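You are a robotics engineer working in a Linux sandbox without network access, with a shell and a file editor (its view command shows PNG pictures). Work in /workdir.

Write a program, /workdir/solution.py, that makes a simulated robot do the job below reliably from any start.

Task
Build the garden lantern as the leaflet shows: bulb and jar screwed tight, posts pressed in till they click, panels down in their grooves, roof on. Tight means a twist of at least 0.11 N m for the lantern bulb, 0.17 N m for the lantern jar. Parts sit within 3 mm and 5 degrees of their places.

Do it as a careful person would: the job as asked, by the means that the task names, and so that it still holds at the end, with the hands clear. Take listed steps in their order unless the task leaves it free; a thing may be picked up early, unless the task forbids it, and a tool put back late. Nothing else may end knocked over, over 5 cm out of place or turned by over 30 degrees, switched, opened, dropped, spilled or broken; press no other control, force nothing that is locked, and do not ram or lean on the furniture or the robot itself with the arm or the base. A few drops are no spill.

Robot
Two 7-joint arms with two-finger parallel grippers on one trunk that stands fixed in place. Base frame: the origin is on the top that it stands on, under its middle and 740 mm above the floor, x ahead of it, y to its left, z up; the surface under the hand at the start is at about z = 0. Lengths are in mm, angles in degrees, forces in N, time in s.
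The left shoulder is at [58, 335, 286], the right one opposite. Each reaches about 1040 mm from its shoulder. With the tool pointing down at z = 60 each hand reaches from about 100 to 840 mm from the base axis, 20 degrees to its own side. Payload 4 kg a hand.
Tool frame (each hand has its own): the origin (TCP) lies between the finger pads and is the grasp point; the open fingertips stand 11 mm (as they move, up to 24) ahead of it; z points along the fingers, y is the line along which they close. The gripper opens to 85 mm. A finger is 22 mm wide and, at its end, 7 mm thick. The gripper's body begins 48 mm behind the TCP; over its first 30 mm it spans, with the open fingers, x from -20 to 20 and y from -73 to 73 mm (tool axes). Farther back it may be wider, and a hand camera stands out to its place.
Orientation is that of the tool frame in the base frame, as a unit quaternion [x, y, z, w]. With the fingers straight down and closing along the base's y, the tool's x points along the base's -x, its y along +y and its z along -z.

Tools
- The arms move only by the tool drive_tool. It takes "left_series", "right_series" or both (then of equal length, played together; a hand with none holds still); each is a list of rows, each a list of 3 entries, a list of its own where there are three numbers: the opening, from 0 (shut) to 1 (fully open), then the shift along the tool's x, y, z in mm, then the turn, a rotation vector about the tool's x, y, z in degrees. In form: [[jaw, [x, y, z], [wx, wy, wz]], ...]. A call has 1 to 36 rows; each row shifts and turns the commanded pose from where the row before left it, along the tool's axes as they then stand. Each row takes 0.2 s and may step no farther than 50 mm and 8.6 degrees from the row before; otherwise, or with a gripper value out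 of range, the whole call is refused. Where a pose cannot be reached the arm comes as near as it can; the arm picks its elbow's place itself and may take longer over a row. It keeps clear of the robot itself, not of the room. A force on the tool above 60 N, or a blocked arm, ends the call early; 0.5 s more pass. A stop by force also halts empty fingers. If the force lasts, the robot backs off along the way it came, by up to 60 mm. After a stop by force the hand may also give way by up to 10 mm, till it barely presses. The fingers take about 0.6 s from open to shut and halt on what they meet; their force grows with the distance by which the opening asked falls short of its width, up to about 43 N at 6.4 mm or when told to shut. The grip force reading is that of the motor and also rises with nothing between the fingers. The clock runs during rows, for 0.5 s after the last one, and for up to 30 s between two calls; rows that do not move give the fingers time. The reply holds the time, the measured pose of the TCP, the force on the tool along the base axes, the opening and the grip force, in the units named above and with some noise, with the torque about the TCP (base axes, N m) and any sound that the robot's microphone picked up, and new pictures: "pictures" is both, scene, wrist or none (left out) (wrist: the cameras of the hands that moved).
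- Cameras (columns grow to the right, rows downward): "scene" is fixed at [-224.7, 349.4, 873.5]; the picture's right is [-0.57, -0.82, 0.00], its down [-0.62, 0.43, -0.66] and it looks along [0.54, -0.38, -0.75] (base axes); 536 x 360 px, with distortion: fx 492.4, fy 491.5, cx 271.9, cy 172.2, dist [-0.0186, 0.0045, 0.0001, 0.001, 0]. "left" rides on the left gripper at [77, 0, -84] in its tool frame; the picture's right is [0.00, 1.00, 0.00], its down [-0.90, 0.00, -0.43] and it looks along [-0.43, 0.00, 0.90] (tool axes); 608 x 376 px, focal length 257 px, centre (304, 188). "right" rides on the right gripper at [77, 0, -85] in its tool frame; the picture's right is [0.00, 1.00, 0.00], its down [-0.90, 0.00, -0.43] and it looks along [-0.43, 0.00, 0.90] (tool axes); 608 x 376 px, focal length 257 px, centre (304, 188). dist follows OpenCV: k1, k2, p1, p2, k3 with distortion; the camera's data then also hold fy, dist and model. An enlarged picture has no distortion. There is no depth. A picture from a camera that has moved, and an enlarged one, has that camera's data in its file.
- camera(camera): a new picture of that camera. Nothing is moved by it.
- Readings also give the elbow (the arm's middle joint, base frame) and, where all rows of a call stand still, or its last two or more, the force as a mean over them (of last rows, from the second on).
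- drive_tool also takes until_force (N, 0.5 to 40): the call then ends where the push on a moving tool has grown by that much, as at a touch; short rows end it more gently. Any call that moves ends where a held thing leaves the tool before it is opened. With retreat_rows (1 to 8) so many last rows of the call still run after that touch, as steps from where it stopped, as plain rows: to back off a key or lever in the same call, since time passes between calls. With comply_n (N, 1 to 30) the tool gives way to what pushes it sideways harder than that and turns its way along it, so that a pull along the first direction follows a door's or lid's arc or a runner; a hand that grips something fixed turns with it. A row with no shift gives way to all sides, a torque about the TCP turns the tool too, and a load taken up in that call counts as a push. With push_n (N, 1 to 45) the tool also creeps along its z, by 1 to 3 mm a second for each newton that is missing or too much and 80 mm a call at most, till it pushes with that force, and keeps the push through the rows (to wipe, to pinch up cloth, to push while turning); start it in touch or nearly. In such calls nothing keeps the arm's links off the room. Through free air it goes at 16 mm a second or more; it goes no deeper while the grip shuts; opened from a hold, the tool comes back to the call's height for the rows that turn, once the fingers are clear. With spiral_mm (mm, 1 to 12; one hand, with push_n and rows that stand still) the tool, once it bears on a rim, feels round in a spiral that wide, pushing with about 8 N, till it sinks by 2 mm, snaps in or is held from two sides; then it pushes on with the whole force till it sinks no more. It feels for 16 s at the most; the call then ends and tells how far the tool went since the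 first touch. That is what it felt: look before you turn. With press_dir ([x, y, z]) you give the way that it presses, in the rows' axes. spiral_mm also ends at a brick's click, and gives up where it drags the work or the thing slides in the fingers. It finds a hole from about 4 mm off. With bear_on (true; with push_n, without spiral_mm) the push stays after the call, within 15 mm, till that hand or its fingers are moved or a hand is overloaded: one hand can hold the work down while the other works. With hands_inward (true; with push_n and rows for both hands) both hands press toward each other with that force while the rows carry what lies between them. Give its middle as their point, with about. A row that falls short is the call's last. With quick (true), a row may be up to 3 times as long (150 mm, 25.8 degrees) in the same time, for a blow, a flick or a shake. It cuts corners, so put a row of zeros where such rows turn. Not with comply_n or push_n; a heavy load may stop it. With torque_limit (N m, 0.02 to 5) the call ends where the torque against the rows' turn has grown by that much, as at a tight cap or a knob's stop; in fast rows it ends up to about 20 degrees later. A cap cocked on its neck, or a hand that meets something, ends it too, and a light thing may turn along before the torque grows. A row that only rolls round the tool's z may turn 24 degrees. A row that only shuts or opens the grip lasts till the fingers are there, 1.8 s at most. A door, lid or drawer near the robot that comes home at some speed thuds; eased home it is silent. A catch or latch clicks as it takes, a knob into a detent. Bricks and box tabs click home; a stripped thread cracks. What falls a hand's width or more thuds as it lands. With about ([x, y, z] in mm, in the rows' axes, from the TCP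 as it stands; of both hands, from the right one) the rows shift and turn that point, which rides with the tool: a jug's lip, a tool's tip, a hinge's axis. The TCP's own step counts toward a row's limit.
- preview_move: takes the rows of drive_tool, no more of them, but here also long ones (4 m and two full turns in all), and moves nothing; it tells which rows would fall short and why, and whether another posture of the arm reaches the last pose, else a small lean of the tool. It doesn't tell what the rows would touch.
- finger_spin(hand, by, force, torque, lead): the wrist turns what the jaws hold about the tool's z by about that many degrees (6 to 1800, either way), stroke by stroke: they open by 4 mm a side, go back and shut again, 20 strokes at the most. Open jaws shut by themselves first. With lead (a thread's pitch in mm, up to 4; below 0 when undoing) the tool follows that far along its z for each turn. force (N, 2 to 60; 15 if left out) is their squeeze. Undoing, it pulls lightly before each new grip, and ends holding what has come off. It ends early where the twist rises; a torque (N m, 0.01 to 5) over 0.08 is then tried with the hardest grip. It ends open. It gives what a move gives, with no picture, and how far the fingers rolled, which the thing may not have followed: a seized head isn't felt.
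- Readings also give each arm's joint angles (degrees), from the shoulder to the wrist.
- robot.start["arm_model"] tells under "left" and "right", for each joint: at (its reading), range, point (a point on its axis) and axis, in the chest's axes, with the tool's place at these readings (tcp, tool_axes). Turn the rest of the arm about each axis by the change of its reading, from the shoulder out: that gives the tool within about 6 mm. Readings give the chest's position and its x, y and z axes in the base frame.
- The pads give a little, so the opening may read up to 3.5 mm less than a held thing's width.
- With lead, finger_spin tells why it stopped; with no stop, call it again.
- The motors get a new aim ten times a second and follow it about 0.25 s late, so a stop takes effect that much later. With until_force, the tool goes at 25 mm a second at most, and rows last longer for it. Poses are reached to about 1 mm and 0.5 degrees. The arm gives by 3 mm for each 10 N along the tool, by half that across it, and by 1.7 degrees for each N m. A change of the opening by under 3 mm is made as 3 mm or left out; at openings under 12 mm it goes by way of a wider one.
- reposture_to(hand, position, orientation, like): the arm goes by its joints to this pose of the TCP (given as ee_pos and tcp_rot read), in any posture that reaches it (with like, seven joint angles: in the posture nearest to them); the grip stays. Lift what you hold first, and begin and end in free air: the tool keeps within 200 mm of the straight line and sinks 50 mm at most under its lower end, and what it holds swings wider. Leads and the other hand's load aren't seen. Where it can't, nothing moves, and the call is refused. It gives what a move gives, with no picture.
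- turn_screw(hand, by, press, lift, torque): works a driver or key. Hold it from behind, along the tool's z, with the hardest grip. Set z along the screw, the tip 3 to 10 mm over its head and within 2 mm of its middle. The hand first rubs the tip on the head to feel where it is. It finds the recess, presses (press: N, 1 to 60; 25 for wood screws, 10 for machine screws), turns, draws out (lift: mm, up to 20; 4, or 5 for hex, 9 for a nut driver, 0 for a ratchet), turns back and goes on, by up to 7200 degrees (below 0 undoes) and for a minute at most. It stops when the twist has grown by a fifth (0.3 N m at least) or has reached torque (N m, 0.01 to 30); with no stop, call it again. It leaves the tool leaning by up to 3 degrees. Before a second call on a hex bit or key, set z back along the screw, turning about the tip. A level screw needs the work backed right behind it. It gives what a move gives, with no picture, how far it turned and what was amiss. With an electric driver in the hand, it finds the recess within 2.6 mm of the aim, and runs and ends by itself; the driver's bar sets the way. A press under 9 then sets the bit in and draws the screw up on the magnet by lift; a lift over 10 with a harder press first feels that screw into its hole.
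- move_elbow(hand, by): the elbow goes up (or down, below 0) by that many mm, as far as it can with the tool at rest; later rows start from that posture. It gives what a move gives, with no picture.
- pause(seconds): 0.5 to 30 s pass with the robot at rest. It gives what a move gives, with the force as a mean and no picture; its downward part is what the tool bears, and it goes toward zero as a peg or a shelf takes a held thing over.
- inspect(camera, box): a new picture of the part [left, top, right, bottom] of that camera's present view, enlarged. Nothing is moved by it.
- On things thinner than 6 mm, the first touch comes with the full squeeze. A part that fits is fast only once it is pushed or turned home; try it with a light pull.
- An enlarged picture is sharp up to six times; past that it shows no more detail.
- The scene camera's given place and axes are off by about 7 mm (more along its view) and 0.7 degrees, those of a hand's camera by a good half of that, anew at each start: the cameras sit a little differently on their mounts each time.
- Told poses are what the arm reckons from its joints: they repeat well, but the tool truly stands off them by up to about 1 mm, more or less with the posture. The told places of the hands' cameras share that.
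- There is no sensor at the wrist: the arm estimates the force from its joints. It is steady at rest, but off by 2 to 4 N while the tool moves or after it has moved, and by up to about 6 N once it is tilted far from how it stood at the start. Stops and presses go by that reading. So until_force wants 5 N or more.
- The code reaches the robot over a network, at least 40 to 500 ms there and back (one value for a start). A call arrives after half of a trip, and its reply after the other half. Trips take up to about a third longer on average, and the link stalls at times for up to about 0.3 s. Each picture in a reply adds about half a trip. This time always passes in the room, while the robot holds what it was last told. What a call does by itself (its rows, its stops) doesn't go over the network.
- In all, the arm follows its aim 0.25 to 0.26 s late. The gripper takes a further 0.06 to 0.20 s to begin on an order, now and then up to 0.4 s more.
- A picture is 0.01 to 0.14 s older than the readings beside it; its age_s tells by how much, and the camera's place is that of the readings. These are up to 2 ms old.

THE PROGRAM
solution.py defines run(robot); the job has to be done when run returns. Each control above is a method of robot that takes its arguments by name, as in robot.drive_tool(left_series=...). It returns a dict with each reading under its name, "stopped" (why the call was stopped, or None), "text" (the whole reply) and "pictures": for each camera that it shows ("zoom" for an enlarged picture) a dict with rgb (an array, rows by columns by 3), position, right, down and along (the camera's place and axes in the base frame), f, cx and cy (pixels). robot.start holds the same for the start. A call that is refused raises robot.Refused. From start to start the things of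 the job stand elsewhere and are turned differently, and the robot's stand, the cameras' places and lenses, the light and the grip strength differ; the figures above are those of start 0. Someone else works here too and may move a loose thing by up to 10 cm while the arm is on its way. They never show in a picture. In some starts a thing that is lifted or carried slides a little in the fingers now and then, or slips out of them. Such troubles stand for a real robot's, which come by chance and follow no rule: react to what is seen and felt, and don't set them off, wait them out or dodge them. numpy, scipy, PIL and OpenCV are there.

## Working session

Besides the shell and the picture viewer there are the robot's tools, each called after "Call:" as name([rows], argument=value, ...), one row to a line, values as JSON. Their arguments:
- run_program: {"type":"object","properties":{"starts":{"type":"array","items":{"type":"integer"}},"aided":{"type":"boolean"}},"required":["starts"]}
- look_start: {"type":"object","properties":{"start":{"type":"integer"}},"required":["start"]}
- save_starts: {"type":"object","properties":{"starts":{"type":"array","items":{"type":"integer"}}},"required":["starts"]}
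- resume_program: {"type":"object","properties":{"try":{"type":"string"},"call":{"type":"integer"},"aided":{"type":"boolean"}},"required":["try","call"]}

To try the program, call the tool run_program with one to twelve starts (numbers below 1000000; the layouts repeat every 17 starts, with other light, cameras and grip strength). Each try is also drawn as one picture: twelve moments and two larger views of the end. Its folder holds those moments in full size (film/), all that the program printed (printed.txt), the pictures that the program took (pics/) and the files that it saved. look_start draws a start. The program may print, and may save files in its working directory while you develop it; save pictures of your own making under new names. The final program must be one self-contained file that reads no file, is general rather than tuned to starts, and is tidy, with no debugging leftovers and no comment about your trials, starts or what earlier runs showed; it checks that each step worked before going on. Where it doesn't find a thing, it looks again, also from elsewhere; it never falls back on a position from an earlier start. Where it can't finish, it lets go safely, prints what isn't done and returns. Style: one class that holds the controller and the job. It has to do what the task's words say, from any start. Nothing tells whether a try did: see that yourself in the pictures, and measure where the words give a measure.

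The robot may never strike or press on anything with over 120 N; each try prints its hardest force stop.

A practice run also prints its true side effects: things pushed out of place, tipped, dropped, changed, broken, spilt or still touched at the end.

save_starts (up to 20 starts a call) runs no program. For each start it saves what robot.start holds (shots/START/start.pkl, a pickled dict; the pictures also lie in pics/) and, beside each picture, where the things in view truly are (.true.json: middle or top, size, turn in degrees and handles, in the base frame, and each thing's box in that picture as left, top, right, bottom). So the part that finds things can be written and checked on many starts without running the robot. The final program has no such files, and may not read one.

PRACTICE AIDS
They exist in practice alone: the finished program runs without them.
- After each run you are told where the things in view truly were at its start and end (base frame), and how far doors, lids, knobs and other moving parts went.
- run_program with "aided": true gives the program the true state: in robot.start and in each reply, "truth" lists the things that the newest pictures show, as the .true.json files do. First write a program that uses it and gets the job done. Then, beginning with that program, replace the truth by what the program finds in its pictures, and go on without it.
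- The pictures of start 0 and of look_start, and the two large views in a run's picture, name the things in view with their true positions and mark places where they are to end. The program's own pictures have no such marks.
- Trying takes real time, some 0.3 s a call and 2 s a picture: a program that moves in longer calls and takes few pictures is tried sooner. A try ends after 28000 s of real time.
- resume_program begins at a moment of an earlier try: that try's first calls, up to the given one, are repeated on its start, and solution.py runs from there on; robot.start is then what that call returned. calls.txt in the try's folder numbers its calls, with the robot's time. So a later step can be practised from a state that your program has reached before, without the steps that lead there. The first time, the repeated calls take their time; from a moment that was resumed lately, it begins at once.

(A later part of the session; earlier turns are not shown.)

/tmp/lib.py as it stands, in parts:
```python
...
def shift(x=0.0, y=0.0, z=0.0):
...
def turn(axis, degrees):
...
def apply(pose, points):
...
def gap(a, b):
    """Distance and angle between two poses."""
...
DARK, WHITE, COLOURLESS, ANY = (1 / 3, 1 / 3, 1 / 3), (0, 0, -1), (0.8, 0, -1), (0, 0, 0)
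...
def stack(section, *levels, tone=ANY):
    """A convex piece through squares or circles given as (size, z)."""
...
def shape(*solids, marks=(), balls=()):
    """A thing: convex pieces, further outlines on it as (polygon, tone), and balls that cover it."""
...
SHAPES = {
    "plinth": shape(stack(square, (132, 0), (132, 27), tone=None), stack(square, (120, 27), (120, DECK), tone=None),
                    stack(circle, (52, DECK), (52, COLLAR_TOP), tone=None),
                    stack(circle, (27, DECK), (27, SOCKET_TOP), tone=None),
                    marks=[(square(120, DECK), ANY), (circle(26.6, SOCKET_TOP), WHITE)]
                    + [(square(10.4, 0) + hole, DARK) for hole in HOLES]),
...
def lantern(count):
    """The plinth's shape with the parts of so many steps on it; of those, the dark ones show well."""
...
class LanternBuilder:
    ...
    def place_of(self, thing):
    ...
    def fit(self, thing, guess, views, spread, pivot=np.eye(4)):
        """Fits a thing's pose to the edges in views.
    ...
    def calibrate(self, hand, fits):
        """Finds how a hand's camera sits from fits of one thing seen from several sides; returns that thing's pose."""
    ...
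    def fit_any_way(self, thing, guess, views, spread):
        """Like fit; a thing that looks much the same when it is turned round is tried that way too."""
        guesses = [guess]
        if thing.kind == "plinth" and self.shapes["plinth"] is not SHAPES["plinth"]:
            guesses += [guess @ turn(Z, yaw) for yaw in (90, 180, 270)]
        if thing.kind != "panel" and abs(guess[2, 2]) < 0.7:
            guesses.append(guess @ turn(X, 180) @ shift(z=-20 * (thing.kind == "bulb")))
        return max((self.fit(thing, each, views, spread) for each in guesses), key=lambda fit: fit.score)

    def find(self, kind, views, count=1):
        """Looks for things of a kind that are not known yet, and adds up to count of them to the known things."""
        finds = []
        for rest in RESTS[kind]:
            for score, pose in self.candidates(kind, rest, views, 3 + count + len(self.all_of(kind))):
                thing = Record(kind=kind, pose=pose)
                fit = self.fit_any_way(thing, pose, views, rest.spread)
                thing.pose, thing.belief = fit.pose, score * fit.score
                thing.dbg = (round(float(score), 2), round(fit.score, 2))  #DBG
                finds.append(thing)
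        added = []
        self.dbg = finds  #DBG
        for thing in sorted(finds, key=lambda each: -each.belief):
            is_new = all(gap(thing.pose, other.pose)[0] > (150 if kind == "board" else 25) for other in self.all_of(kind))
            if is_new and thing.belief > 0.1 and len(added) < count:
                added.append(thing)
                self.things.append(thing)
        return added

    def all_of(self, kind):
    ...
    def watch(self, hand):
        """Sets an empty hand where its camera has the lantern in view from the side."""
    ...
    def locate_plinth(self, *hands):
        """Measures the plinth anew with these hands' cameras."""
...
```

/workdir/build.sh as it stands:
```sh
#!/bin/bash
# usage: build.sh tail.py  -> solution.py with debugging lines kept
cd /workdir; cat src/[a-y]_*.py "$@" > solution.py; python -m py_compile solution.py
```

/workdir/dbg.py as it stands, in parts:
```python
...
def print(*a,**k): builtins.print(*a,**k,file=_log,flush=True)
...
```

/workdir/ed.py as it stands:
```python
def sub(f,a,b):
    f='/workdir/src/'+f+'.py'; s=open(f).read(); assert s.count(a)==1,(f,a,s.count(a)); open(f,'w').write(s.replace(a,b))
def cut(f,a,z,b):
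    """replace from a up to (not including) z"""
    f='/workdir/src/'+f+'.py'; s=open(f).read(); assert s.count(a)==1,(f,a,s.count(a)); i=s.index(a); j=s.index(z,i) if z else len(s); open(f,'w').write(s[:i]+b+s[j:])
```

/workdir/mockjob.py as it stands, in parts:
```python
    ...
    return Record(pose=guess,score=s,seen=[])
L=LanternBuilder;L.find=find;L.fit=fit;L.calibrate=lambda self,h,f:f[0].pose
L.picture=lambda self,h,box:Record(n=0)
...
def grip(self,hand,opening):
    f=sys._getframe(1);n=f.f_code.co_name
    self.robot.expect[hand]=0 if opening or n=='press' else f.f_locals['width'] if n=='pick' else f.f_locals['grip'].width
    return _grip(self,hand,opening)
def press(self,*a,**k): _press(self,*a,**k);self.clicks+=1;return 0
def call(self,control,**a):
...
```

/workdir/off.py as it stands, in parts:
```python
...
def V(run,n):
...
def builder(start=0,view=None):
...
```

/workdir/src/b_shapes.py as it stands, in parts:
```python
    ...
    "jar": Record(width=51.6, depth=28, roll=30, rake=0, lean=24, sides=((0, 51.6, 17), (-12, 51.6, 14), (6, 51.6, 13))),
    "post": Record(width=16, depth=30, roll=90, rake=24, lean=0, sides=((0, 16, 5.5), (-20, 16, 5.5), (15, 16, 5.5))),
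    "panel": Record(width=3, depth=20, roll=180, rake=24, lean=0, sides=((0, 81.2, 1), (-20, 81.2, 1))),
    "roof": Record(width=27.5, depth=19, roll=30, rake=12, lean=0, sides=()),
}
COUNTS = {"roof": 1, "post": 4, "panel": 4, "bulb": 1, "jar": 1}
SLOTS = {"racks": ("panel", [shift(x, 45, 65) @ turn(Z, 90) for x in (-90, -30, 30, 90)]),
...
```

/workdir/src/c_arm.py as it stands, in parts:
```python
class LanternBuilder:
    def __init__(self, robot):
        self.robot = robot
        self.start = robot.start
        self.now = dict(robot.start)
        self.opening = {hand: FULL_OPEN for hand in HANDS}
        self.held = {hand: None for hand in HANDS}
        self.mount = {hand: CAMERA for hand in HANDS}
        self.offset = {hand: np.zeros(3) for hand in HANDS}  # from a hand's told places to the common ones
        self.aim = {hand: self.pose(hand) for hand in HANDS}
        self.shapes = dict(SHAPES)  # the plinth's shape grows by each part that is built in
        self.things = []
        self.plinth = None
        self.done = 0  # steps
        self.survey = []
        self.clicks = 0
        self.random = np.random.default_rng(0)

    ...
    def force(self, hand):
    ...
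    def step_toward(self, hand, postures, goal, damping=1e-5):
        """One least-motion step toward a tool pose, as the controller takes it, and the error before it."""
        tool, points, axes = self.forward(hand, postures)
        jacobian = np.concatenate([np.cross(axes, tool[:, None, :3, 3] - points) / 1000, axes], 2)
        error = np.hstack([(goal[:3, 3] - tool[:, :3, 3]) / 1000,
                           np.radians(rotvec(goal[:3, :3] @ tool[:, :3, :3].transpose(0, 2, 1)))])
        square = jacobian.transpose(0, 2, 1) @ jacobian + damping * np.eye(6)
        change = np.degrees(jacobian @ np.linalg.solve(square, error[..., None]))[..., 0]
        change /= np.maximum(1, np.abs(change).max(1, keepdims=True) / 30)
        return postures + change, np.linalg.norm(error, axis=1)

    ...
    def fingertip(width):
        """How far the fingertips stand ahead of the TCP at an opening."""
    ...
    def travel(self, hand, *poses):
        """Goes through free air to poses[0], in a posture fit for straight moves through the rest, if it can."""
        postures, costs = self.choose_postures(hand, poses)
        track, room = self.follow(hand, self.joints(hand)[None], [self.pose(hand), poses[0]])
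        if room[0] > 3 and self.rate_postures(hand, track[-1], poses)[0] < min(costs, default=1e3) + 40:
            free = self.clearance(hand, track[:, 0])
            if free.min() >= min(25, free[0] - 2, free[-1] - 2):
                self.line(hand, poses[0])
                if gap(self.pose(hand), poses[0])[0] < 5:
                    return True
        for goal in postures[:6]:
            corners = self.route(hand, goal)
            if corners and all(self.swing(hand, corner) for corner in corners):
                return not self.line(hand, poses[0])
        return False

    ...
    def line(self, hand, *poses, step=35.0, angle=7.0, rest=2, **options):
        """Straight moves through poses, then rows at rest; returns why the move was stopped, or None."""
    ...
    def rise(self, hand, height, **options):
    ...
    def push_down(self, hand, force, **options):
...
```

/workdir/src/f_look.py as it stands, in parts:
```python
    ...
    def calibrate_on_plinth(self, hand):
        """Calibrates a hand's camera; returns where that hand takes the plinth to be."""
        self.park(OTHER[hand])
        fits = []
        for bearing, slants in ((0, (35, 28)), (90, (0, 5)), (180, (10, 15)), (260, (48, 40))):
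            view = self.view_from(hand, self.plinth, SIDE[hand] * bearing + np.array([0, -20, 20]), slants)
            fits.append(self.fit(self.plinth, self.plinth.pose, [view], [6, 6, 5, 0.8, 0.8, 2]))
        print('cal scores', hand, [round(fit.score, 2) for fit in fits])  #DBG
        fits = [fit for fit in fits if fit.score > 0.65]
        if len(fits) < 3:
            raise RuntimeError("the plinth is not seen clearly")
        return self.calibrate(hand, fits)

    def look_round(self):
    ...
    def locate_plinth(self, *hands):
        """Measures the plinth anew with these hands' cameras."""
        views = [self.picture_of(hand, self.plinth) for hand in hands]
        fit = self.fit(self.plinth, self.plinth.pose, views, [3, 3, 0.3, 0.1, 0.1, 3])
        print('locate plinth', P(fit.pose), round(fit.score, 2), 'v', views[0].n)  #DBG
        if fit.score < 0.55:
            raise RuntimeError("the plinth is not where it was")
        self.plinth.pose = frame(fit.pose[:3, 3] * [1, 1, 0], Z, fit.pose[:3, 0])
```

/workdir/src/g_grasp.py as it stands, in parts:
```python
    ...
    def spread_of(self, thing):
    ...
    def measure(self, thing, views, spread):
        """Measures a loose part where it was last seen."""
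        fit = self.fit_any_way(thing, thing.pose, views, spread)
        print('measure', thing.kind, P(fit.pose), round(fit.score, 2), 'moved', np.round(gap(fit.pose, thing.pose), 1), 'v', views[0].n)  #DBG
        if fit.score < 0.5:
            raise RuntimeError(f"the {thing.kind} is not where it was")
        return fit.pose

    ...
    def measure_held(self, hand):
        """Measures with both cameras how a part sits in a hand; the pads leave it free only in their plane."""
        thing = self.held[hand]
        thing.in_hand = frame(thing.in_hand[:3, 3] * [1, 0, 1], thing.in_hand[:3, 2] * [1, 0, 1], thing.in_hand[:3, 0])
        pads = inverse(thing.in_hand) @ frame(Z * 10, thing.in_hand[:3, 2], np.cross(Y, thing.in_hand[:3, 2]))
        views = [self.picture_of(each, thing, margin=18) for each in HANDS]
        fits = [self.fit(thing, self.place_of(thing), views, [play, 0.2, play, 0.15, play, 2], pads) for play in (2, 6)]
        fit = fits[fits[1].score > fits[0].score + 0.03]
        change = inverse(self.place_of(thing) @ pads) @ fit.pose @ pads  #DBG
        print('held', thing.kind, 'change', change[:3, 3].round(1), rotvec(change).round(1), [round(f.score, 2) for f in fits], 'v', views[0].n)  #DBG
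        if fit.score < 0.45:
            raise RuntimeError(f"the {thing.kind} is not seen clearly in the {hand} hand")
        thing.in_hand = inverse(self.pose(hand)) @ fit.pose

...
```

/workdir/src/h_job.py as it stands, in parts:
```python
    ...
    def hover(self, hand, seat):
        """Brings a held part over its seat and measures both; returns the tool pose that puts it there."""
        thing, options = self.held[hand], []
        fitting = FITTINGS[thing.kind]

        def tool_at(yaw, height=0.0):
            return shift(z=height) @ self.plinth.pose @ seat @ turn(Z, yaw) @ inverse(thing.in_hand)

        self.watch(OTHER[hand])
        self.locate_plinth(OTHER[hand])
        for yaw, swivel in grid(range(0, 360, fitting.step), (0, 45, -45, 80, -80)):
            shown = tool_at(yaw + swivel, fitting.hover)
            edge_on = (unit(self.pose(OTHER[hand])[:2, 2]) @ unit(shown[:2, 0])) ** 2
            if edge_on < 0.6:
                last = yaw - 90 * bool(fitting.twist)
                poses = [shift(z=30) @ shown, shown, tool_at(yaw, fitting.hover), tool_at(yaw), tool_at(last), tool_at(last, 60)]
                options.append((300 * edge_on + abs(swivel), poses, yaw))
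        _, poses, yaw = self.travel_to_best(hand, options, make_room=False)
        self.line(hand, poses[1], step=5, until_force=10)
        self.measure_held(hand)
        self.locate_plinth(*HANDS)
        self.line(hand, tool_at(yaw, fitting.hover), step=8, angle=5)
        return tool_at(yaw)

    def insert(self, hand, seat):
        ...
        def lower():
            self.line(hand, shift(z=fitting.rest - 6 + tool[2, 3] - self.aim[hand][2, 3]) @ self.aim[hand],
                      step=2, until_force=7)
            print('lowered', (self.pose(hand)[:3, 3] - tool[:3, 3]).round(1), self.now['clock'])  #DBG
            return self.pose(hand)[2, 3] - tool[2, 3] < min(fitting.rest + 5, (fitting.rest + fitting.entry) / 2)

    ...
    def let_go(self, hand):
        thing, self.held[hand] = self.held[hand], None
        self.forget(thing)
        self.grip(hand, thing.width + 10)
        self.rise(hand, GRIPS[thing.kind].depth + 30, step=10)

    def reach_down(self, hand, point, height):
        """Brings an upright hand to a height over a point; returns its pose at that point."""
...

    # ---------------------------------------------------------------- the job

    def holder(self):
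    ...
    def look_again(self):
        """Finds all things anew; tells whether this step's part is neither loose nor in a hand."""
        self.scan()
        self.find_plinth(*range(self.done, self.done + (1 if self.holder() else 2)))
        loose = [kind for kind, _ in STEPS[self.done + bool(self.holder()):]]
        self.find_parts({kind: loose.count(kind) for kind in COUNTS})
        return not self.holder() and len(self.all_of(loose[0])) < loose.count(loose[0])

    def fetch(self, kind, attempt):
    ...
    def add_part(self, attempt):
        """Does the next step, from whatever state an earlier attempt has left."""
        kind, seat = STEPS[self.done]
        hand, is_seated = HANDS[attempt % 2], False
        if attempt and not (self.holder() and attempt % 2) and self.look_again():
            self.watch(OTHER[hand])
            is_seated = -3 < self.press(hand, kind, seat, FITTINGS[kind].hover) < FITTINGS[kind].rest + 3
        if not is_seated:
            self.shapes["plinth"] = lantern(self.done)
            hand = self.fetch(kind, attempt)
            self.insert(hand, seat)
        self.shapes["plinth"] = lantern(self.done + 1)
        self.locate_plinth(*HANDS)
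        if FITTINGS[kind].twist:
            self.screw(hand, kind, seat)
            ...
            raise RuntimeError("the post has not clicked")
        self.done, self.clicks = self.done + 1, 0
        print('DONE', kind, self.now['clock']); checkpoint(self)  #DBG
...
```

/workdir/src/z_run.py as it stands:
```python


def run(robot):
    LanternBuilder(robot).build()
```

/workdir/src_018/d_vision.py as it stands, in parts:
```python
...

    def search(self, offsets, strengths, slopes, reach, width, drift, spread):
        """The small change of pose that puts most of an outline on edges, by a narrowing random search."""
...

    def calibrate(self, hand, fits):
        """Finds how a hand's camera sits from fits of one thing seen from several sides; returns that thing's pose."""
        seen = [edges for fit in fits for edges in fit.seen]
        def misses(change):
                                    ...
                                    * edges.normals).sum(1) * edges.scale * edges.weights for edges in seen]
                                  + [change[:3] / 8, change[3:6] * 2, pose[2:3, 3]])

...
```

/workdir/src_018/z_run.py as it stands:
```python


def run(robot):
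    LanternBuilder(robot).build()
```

View /workdir/runs/020_start19/mine.png

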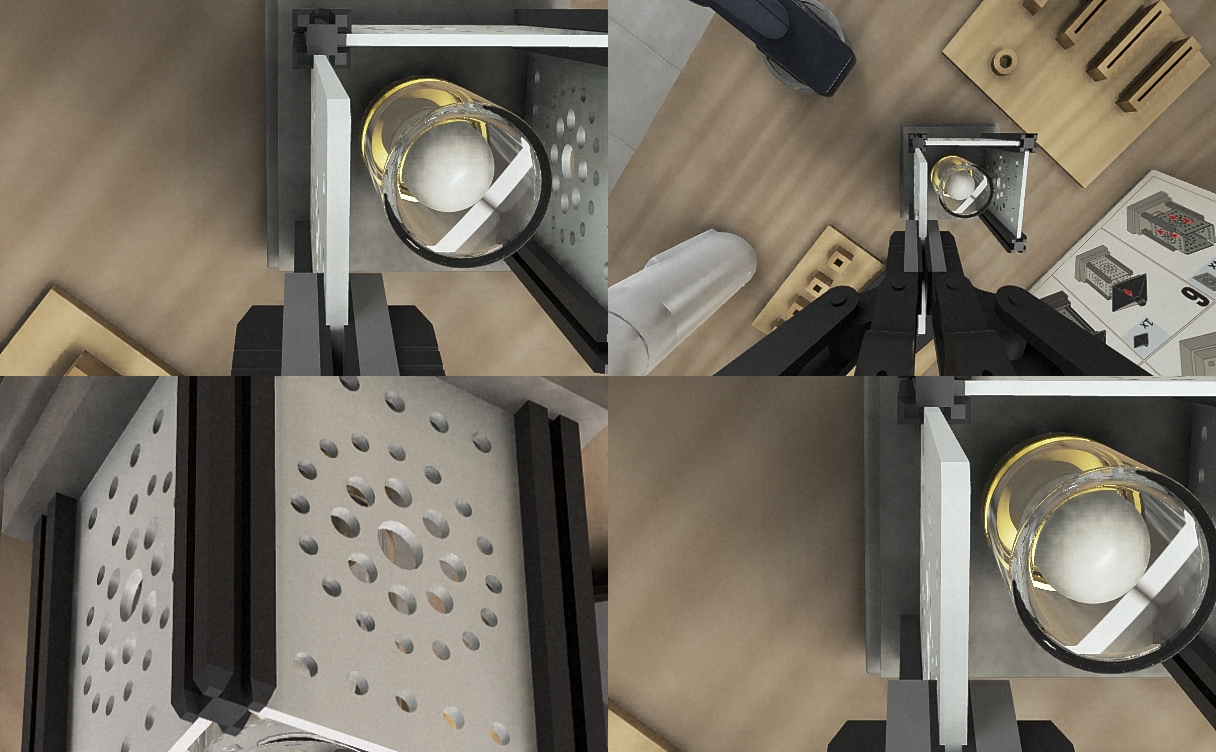

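```bash
cd /workdir && cat /tmp/m1.txt; grep '^locate\|^lowered\|DONE' runs/018_start21/log.txt | sed 's/\[.*\] x/ x/' | tail -32 | cut -c1-60 | paste - - - - | cut -c1-220
```

```text
17 ok clock 811 calls 352 cpu 44 The lantern is built. picks l27 l18 r96 r96 r96 r96 l96 l0 l0 l0 r0
18 ok clock 958 calls 415 cpu 52 The lantern is built. picks r150 l0 r96 r96 r96 r0 l96 l0 l0 l0 r0
    At 83 s: the left hand finds no way to where it should go.
    At  ['add_part', 'fetch', 'pick', 'travel_to_best']
    At 171 s: the left hand finds no way to where it should go.
    At  ['add_part', 'fetch', 'pick', 'travel_to_best']
    CLOSE left 145 49 joint room -114 ['pick', 'watch', 'travel_to_best', 'travel', 'line']
    CLOSE left 178 49 joint room -114 ['pick', 'watch', 'grip', 'grip', 'line']
19 ok clock 931 calls 401 cpu 46 The lantern is built. picks l74 l0 r192 r192 r192 r96 r192 l96 l0 l0 r0
20 ok clock 842 calls 366 cpu 48 The lantern is built. picks l27 l0 r96 r96 r96 r96 l192 l0 l0 l0 r0
21 ok clock 866 calls 380 cpu 45 The lantern is built. picks l56 l0 r96 r96 r0 r0 r96 l0 l0 l0 r0
lowered [-0.2  0.2 -1.2] 863.8	locate plinth  x-30.5 0.67 v 110	DONE panel 879.4	locate plinth  x-30.5 0.79 v 112
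locate plinth  x-120.6 0.79 v 125	locate plinth  x-120.5 0.74 v 129	locate plinth  x-120.6 0.73 v 132	lowered [ -0.9  -0.5 110.8] 1001.7
lowered [  0.4   2.4 110. ] 1020.3	locate plinth  x-30.5 0.84 v 141	locate plinth  x-30.9 0.57 v 144	lowered [  0.5   0.2 119.3] 1081.5
lowered [-0.9  0.1  5. ] 1098.7	locate plinth  x-30.5 0.77 v 146	locate plinth  x-31.0 0.55 v 149	lowered [-0.3  1.9  0.4] 1134.7
locate plinth  x-31.0 0.62 v 151	DONE panel 1150.5	locate plinth  x-30.6 0.82 v 153	locate plinth  x-120.9 0.79 v 166
locate plinth  x-120.7 0.73 v 170	locate plinth  x-121.0 0.56 v 173	lowered [  0.2   0.3 115. ] 1268.5	lowered [ -1.1   0.4 114.3] 1287.0
locate plinth  x-30.7 0.86 v 182	locate plinth  x-30.6 0.59 v 185	lowered [-1.   0.7 -1.6] 1356.6	locate plinth  x-30.6 0.55 v 187
locate plinth  x-120.6 0.78 v 199	locate plinth  x-120.8 0.75 v 212	locate plinth  x-120.8 0.76 v 225	locate plinth  x-120.8 0.75 v 236
```

```bash
cd /workdir && python - <<'E'
from ed import *
sub('e_find','''        if thing.kind == "plinth" and self.shapes["plinth"] is not SHAPES["plinth"]:
            guesses += [guess @ turn(Z, yaw) for yaw in (90, 180, 270)]
''','')
sub('e_find','''                thing = Record(kind=kind, pose=pose)
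''','''                if kind == "plinth" and self.plinth:  # its sides look alike, so they keep their former roles
                    pose = min((pose @ turn(Z, yaw) for yaw in range(0, 360, 90)), key=lambda each: gap(each, self.plinth.pose)[1])
                thing = Record(kind=kind, pose=pose)
''')
sub('c_arm','[self.pose(hand), poses[0]])','[self.aim[hand], poses[0]])')
sub('h_job','min(fitting.rest + 5, (fitting.rest + fitting.entry) / 2)','min(15, (fitting.rest + fitting.entry) / 2)')
E
cat > t7.py <<'E'
from off import *
import re,sys
rng=np.random.default_rng(0)
def variant(top):
    SHAPES['post']=shape(stack(square,(16,-48.5),*top,tone=DARK),stack(square,(10,-66.5),(10,-48.5),tone=DARK))
cases=[]
for r in ('018_start21','018_start19','018_start29','018_start24','018_start25','018_start18'):
    L=open(f'runs/{r}/log.txt').read().split('\n');done=0;k=0
    for i,l in enumerate(L):
        if l.startswith('DONE'):done+=1
        m=re.match(r'locate.* (\S+) v (\d+)',l)
        if m and L[i-1].startswith('lowered') and done in(5,6): cases.append((r,int(m[2]),done+1))
for top in (((16,63.5),(13,66.5)),((16,63.5),(9,66.5)),((16,62),(13,65.5)),((16,62),(13,66.5)),((16,64.5),(14.5,66.5)),((16,63.5),(13,67.5)),((16,61),(12,64.5))):
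    variant(top);S=[]
    for r,n,c in cases:
        vs=[V(r,n),V(r,n+1)];b=builder(5,vs[0]);b.shapes['plinth']=lantern(c);t=b.all_of('plinth')[0];f=b.fit(t,t.pose,vs,[3,3,.3,.1,.1,3]);S.append(f.score)
    print(top,np.mean(S).round(3),np.round(S,2))
variant(((16,63.5),(13,66.5)))
for r,n,c in cases:
    vs=[V(r,n),V(r,n+1)];b=builder(5,vs[0]);b.shapes['plinth']=lantern(c);t=b.all_of('plinth')[0];f=b.fit(t,t.pose,vs,[3,3,.3,.1,.1,3])
    F=[]
    for d in (12,16,20,30,50):
        a=rng.uniform(0,7);g=b.fit(t,shift(d*np.cos(a),d*np.sin(a))@t.pose,vs,[3,3,.3,.1,.1,3]);F.append(g.score if gap(g.pose,f.pose)[0]>2 else -1)
    print(r,n,round(f.score,2),[e.weights.mean().round(2).item() for e in f.seen],'false',np.round(F,2))
E
python t7.py; cat /tmp/m1.txt | tail -n +11
```

```text
((16, 63.5), (13, 66.5)) 0.769 [0.81 0.67 0.78 0.63 0.8  0.67 0.81 0.82 0.8  0.84 0.84 0.77]
((16, 63.5), (9, 66.5)) 0.763 [0.8  0.67 0.77 0.63 0.78 0.69 0.8  0.81 0.8  0.82 0.83 0.76]
((16, 62), (13, 65.5)) 0.763 [0.79 0.68 0.77 0.62 0.78 0.68 0.8  0.82 0.79 0.82 0.83 0.75]
((16, 62), (13, 66.5)) 0.771 [0.81 0.69 0.78 0.63 0.8  0.67 0.81 0.82 0.8  0.83 0.84 0.78]
((16, 64.5), (14.5, 66.5)) 0.743 [0.79 0.64 0.74 0.64 0.8  0.65 0.77 0.76 0.77 0.8  0.82 0.72]
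((16, 63.5), (13, 67.5)) 0.75 [0.8  0.65 0.76 0.64 0.8  0.65 0.79 0.77 0.79 0.8  0.83 0.73]
((16, 61), (12, 64.5)) 0.736 [0.77 0.67 0.75 0.63 0.76 0.66 0.78 0.77 0.75 0.78 0.8  0.71]
018_start21 86 0.81 [0.82, 0.8] false [-1.    0.31  0.31  0.2   0.22]
018_start21 110 0.67 [0.61, 0.76] false [0.36 0.37 0.32 0.28 0.21]
018_start19 113 0.78 [0.84, 0.71] false [-1.    0.49  0.31  0.21  0.23]
018_start19 137 0.63 [0.41, 0.87] false [-1.    0.29  0.33  0.3   0.19]
018_start29 101 0.8 [0.83, 0.77] false [0.48 0.48 0.37 0.27 0.29]
018_start29 112 0.67 [0.62, 0.73] false [0.38 0.35 0.28 0.31 0.23]
018_start24 87 0.81 [0.85, 0.76] false [-1.    0.27  0.3   0.2   0.19]
018_start24 98 0.82 [0.78, 0.85] false [0.4  0.35 0.26 0.19 0.26]
018_start25 87 0.8 [0.78, 0.82] false [-1.    0.44  0.27  0.29  0.17]
018_start25 98 0.84 [0.83, 0.85] false [-1.    0.33  0.32  0.26  0.2 ]
018_start18 87 0.84 [0.85, 0.83] false [-1.    0.35  0.3   0.28  0.18]
018_start18 98 0.77 [0.69, 0.85] false [0.41 0.45 0.27 0.33 0.24]
21 ok clock 866 calls 380 cpu 45 The lantern is built. picks l56 l0 r96 r96 r0 r0 r96 l0 l0 l0 r0
22 ok clock 797 calls 353 cpu 43 The lantern is built. picks l0 l18 r96 r96 r96 r96 l192 l0 l0 l0 r0
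23 ok clock 873 calls 375 cpu 43 The lantern is built. picks l162 l0 r96 r96 r0 r0 l192 l0 l0 l0 r0
24 ok clock 820 calls 353 cpu 45 The lantern is built. picks l79 l84 r96 r96 r96 r96 l96 l0 l0 l0 r0
25 ok clock 845 calls 371 cpu 43 The lantern is built. picks l50 l0 r96 r96 r96 r0 l192 l0 l0 l0 r0
26 ok clock 853 calls 369 cpu 43 The lantern is built. picks l213 l36 r192 r192 r96 r0 r96 l192 l0 l0 r0
27 ok clock 822 calls 363 cpu 40 The lantern is built. picks l75 l36 r96 r96 r96 r0 l96 l0 l0 l0 r0
28 ok clock 833 calls 361 cpu 46 The lantern is built. picks l24 l0 r192 r192 r192 r96 l192 l0 l0 l0 r0
```

```bash
cd /workdir && cat > t8.py <<'E'
from off import *
import re,sys,collections
rng=np.random.default_rng(0);S=collections.defaultdict(list)
for r in ('018_start21','018_start19','018_start29','018_start24','018_start25','018_start18','018_start23','018_start26','017_start3','017_start5'):
    try:L=open(f'runs/{r}/log.txt').read().split('\n')
    except OSError: continue
    seen=set()
    for i,l in enumerate(L):
        m=re.match(r'measure (\w+) \[(.*?)\].* (\S+) moved.* v (\d+)',l)
        if m:
            second=L[i-1].startswith('measure');key=(m[1],second)
            if key in seen: continue
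            seen.add(key);n=int(m[4]);vs=[V(r,n+k) for k in range(1 if second else 2)];b=builder(5,vs[0]);p=np.array(m[2].split(),float)
            t=min(b.all_of(m[1]),key=lambda t:np.linalg.norm(t.pose[:3,3]-p));sp=b.spread_of(t)*(.5 if second else 1.5)
            F=[]
            for d in (15,25,40):
                a=rng.uniform(0,7);g=b.fit_any_way(t,shift(d*np.cos(a),d*np.sin(a))@t.pose,vs,sp);F.append(g.score if np.linalg.norm(g.pose[:3,3]-p)>4 else 0)
            S[key].append((float(m[3]),max(F)))
        m=re.match(r'held (\w+) .*\[(\S+), (\S+)\] v (\d+)',l)
        if m and float(m[2])<.66: print(r,l)
for k,v in S.items(): v=np.array(v);print(k,'true',np.sort(v[:,0])[:5],'false',np.sort(v[:,1])[::-1][:5])
E
python t8.py; tail -n +19 /tmp/m1.txt
```

```text
018_start21 held bulb change [ 0.2 -0.1  0. ] [ 0.1  0.1 -0.3] [0.56, 0.56] v 23
018_start21 held bulb change [-0.9  0.2  4.7] [ 0.  -1.   0.1] [0.56, 0.57] v 26
018_start21 held panel change [  0.7  -0.1 -18.6] [ 0.2  0.  -0.2] [0.55, 0.8] v 106
018_start19 held bulb change [ 0.3  0.1 -0.1] [-0.   0.   1.7] [0.65, 0.65] v 49
018_start29 held bulb change [-0.  -0.1 -0.8] [-0.   0.1  0.8] [0.45, 0.45] v 36
018_start29 held bulb change [ 1.3 -0.1 -1.4] [ 0.  1. -0.] [0.59, 0.59] v 39
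018_start29 held jar change [ 0.2  0.  -0.3] [-0.   0.7  0.2] [0.63, 0.65] v 49
018_start24 held bulb change [ 0.2  0.1 -0.5] [ 0.   0.  -0.2] [0.62, 0.62] v 26
018_start25 held bulb change [ 0.  -0.1 -0. ] [ 0.  -0.2 -0.2] [0.59, 0.59] v 23
018_start25 held bulb change [-0.7  0.2  0.7] [ 0.1 -0.6  0.1] [0.64, 0.62] v 26
018_start18 held bulb change [ 0.4 -0.   0.6] [-0.  -1.6 -0. ] [0.52, 0.52] v 23
018_start18 held bulb change [-0.1  0.1 -0.4] [ 0.  -0.2 -0.5] [0.61, 0.61] v 26
018_start18 held jar change [ 5.1 -0.  -0.2] [ 0.1 -0.4 -0.1] [0.64, 0.63] v 36
017_start3 held bulb change [ 0.3  0.1 -0.2] [ 0.  -1.   0.2] [0.58, 0.54] v 26
017_start3 held jar change [-0.7  0.2  0.4] [ 0.1 -0.3 -0.6] [0.62, 0.62] v 38
017_start5 held bulb change [ 0.7  0.1 -0.9] [ 0.   0.3 -0.2] [0.58, 0.57] v 26
017_start5 held jar change [-2.4  0.2  0.6] [ 0.1 -2.  -0.3] [0.65, 0.67] v 38
('bulb', False) true [0.59 0.61 0.66 0.67 0.67] false [0.49 0.36 0.32 0.26 0.25]
('bulb', True) true [0.54 0.57 0.6  0.67 0.67] false [0.35 0.3  0.27 0.25 0.21]
('jar', False) true [0.67 0.68 0.68 0.71 0.73] false [0.69 0.55 0.5  0.48 0.46]
('jar', True) true [0.65 0.67 0.72 0.77 0.78] false [0.55 0.54 0.52 0.5  0.42]
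('post', False) true [0.75 0.81 0.82 0.83 0.85] false [0.61 0.61 0.58 0.51 0.47]
('post', True) true [0.87 0.93 0.93 0.94 0.94] false [0.47 0.47 0.43 0.42 0.42]
('panel', False) true [0.89 0.9  0.92 0.93 0.94] false [0.75 0.7  0.66 0.59 0.48]
('panel', True) true [0.95 0.96 0.97 0.97 0.97] false [0.88 0.83 0.82 0.7  0.54]
('roof', False) true [0.7  0.7  0.76 0.76 0.77] false [0.52 0.46 0.46 0.41 0.4 ]
('roof', True) true [0.8  0.86 0.94 0.95 0.96] false [0.71 0.51 0.49 0.46 0.34]
29 ok clock 835 calls 362 cpu 45 The lantern is built. picks l99 l0 r192 r96 r96 r0 l96 l0 l0 l0 r0
30 ok clock 831 calls 369 cpu 39 The lantern is built. picks l50 l68 r96 r96 r96 r96 l96 l0 l0 l0 r0
31 ok clock 842 calls 367 cpu 41 The lantern is built. picks l0 l48 r192 r192 r192 r192 l96 l0 l0 l0 r0
32 ok clock 887 calls 389 cpu 44 The lantern is built. picks l123 l49 r192 r192 r96 r0 r0 l96 l0 l0 r0
    CLOSE right 4 4 joint room -153 ['view_from', 'travel_to_best', 'travel_to_best', 'travel', 'line']
    CLOSE right 32 32 joint room -153 ['pick', 'travel_to_best', 'travel', '<genexpr>', 'swing']
    CLOSE right 36 36 joint room -113 ['pick', 'travel_to_best', 'travel', '<genexpr>', 'swing']
    CLOSE right 54 49 joint room -73 ['pick', 'travel_to_best', 'travel', '<genexpr>', 'swing']
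    CLOSE right 87 49 joint room -32 ['pick', 'travel_to_best', 'travel', '<genexpr>', 'swing']
33 ok clock 808 calls 352 cpu 45 The lantern is built. picks l0 l0 r0 r96 r96 r96 l0 l0 l0 l0 r0
```

```bash
cd /workdir && for k in bulb jar roof post panel; do echo $k $(grep -h "^   $k " runs/01[78]*/log.txt | sed 's/.*(//;s/)//' | sort -t, -k2 -n | head -9 | tr '\n' ';'); done; python - <<'E'
from ed import *
sub('b_shapes','(16, 63.5), (13, 66.5)','(16, 63), (13, 66.5)')
sub('b_shapes','width=16, depth=30','width=16, depth=34')
sub('b_shapes','width=3, depth=20','width=3, depth=28')
sub('b_shapes','''COUNTS =''','''LEAST_SCORE = {"plinth": 0.45, "bulb": 0.4, "jar": 0.53, "post": 0.58, "panel": 0.6, "roof": 0.55}  # of a fit that counts
COUNTS =''')
sub('d_vision','''    def search(self''','''    def refit(self, thing, views, spreads, pivot=np.eye(4)):
        """Fits a thing where it is thought to be, with ever wider spreads; a wider one has to fit clearly better."""
        fits = [self.fit(thing, self.place_of(thing), views, spread, pivot) for spread in spreads]
        return fits[np.argmax([fit.score - 0.03 * number for number, fit in enumerate(fits)])]

    def search(self''')
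sub('d_vision','''    def calibrate(self, hand, fits):
        """Finds how a hand's camera sits from fits of one thing seen from several sides; returns that thing's pose."""''','''    def calibrate(self, hand, fits, level):
        """Finds how a hand's camera sits from several fits of a thing that stands at a level; returns its pose."""''')
sub('d_vision','pose[2:3, 3]]','(pose[2:3, 3] - level) * 30]')
sub('f_look','''        fit = self.fit(self.plinth, self.plinth.pose, views, [3, 3, 0.3, 0.1, 0.1, 3])
''','''        fit = self.refit(self.plinth, views, [[play, play, 0.3, 0.1, 0.1, play] for play in (3, 10)])
''')
sub('f_look','fit.score < 0.55','fit.score < LEAST_SCORE["plinth"]')
sub('f_look','''        return self.calibrate(hand, fits)
''','''        level = self.feel(hand, apply(fits[1].pose, [46, 25, 0]) * [1, 1, 0] + Z * DECK, 60)
        if abs(level) > 4:
            raise RuntimeError("the plinth is not felt where it is seen")
        return self.calibrate(hand, fits, level)
''')
sub('g_grasp','if fit.score < 0.5:','if fit.score < LEAST_SCORE[thing.kind]:')
cut('g_grasp','''        fits = [self.fit(thing, self.place_of''','        change = ','''        fit = self.refit(thing, views, [[play, 0.2, play, 0.15, play, 0.5] for play in (2, 5, 12)], pads)
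''')
sub('g_grasp',"[round(f.score, 2) for f in fits]","[round(fit.score, 2), 0]")
sub('g_grasp','if fit.score < 0.45:','if fit.score < 0.85 * LEAST_SCORE[thing.kind]:')
cut('h_job','    def press(','    # ---------------------------------------------------------------- the job','''    def feel(self, hand, point, start, push=6):
        """Presses with shut fingers on what is at a point, from start mm up; returns how high it then stands over it."""
        pose = self.reach_down(hand, point + Z * self.fingertip(0), start)
        self.grip(hand, 0)
        if self.line(hand, shift(z=-8) @ pose, step=2, until_force=6):
            self.push_down(hand, push if self.pose(hand)[2, 3] < pose[2, 3] + 8 else 6)
        height = self.pose(hand)[2, 3] - pose[2, 3]
        print('pressed it', height.round(1), self.force(hand), 'clicks', self.clicks, self.now['clock'])  #DBG
        self.rise(hand, 70, step=15)
        return height

    def press(self, hand, kind, seat, start=30):
        """Presses a part home; returns how far it then stands above its seat."""
        return self.feel(hand, apply(self.plinth.pose @ seat, Z * SHAPES[kind].high[2]), start, FITTINGS[kind].push)

''')
sub('h_job','''        """Finds all things anew; tells whether this step's part is neither loose nor in a hand."""''','''        """Finds all things anew."""''')
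sub('h_job','''        return not self.holder() and len(self.all_of(loose[0])) < loose.count(loose[0])
''','')
sub('h_job','''        if attempt and not (self.holder() and attempt % 2) and self.look_again():
            self.watch(OTHER[hand])
''','''        if attempt and not (self.holder() and attempt % 2):
            self.look_again()
        if self.has_hovered and not self.holder():
            self.watch(OTHER[hand])
            self.locate_plinth(OTHER[hand])
''')
sub('h_job','''            self.shapes["plinth"] = lantern(self.done)
''','''            self.shapes["plinth"], self.has_hovered = lantern(self.done), False
''')
sub('h_job','self.done, self.clicks = self.done + 1, 0','self.done, self.clicks, self.has_hovered = self.done + 1, 0, False')
sub('h_job','''        self.line(hand, poses[1], step=5, until_force=10)
''','''        self.has_hovered = True
        self.line(hand, poses[1], step=5, until_force=10)
''')
sub('h_job','range(self.done, self.done + (1 if self.holder() else 2))','range(self.done, self.done + 1 + (self.has_hovered and not self.holder()))')
sub('h_job','''        self.rise(hand, GRIPS[thing.kind].depth + 30, step=10)
''','''        if np.abs(self.force(hand)).max() > 4: print('! let go force', self.force(hand))  #DBG
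        self.rise(hand, GRIPS[thing.kind].depth + 30, step=10)
''')
sub('c_arm','''        self.clicks = 0
''','''        self.clicks = 0  # heard in this step
        self.has_hovered = False  # whether this step's part has been over its seat
''')
s=open('mockjob.py').read()
s=s.replace("lambda self,h,f:f[0].pose","lambda self,h,f,l:f[0].pose").replace("L.press","L.feel").replace("n=='press'","n=='feel'")
open('mockjob.py','w').write(s)
E
./build.sh dbg.py src/z_run.py; python mockjob.py 32
```

```text
bulb 0.64, 0.6;0.62, 0.61;0.63, 0.61;0.76, 0.61;0.62, 0.62;0.62, 0.62;0.63, 0.62;0.63, 0.62;0.69, 0.65;
jar 0.62, 0.59;0.63, 0.6;0.63, 0.6;0.62, 0.61;0.62, 0.61;0.63, 0.61;0.49, 0.62;0.63, 0.62;0.37, 0.63;
roof 0.61, 0.41;0.59, 0.42;0.59, 0.43;0.6, 0.43;0.6, 0.43;0.59, 0.46;0.59, 0.47;0.51, 0.49;0.51, 0.51;
post 0.52, 0.44;0.5, 0.47;1, 0.5;0.53, 0.51;1, 0.51;1, 0.52;1, 0.52;1, 0.53;1, 0.54;
panel 0.65, 0.33;0.67, 0.34;0.65, 0.39;0.52, 0.4;0.74, 0.42;1, 0.72;1, 0.73;1, 0.74;1, 0.75;
32 ok clock 917 calls 392 cpu 49 The lantern is built. picks l123 l49 r192 r192 r96 r0 r0 l192 l0 l0 r0
```

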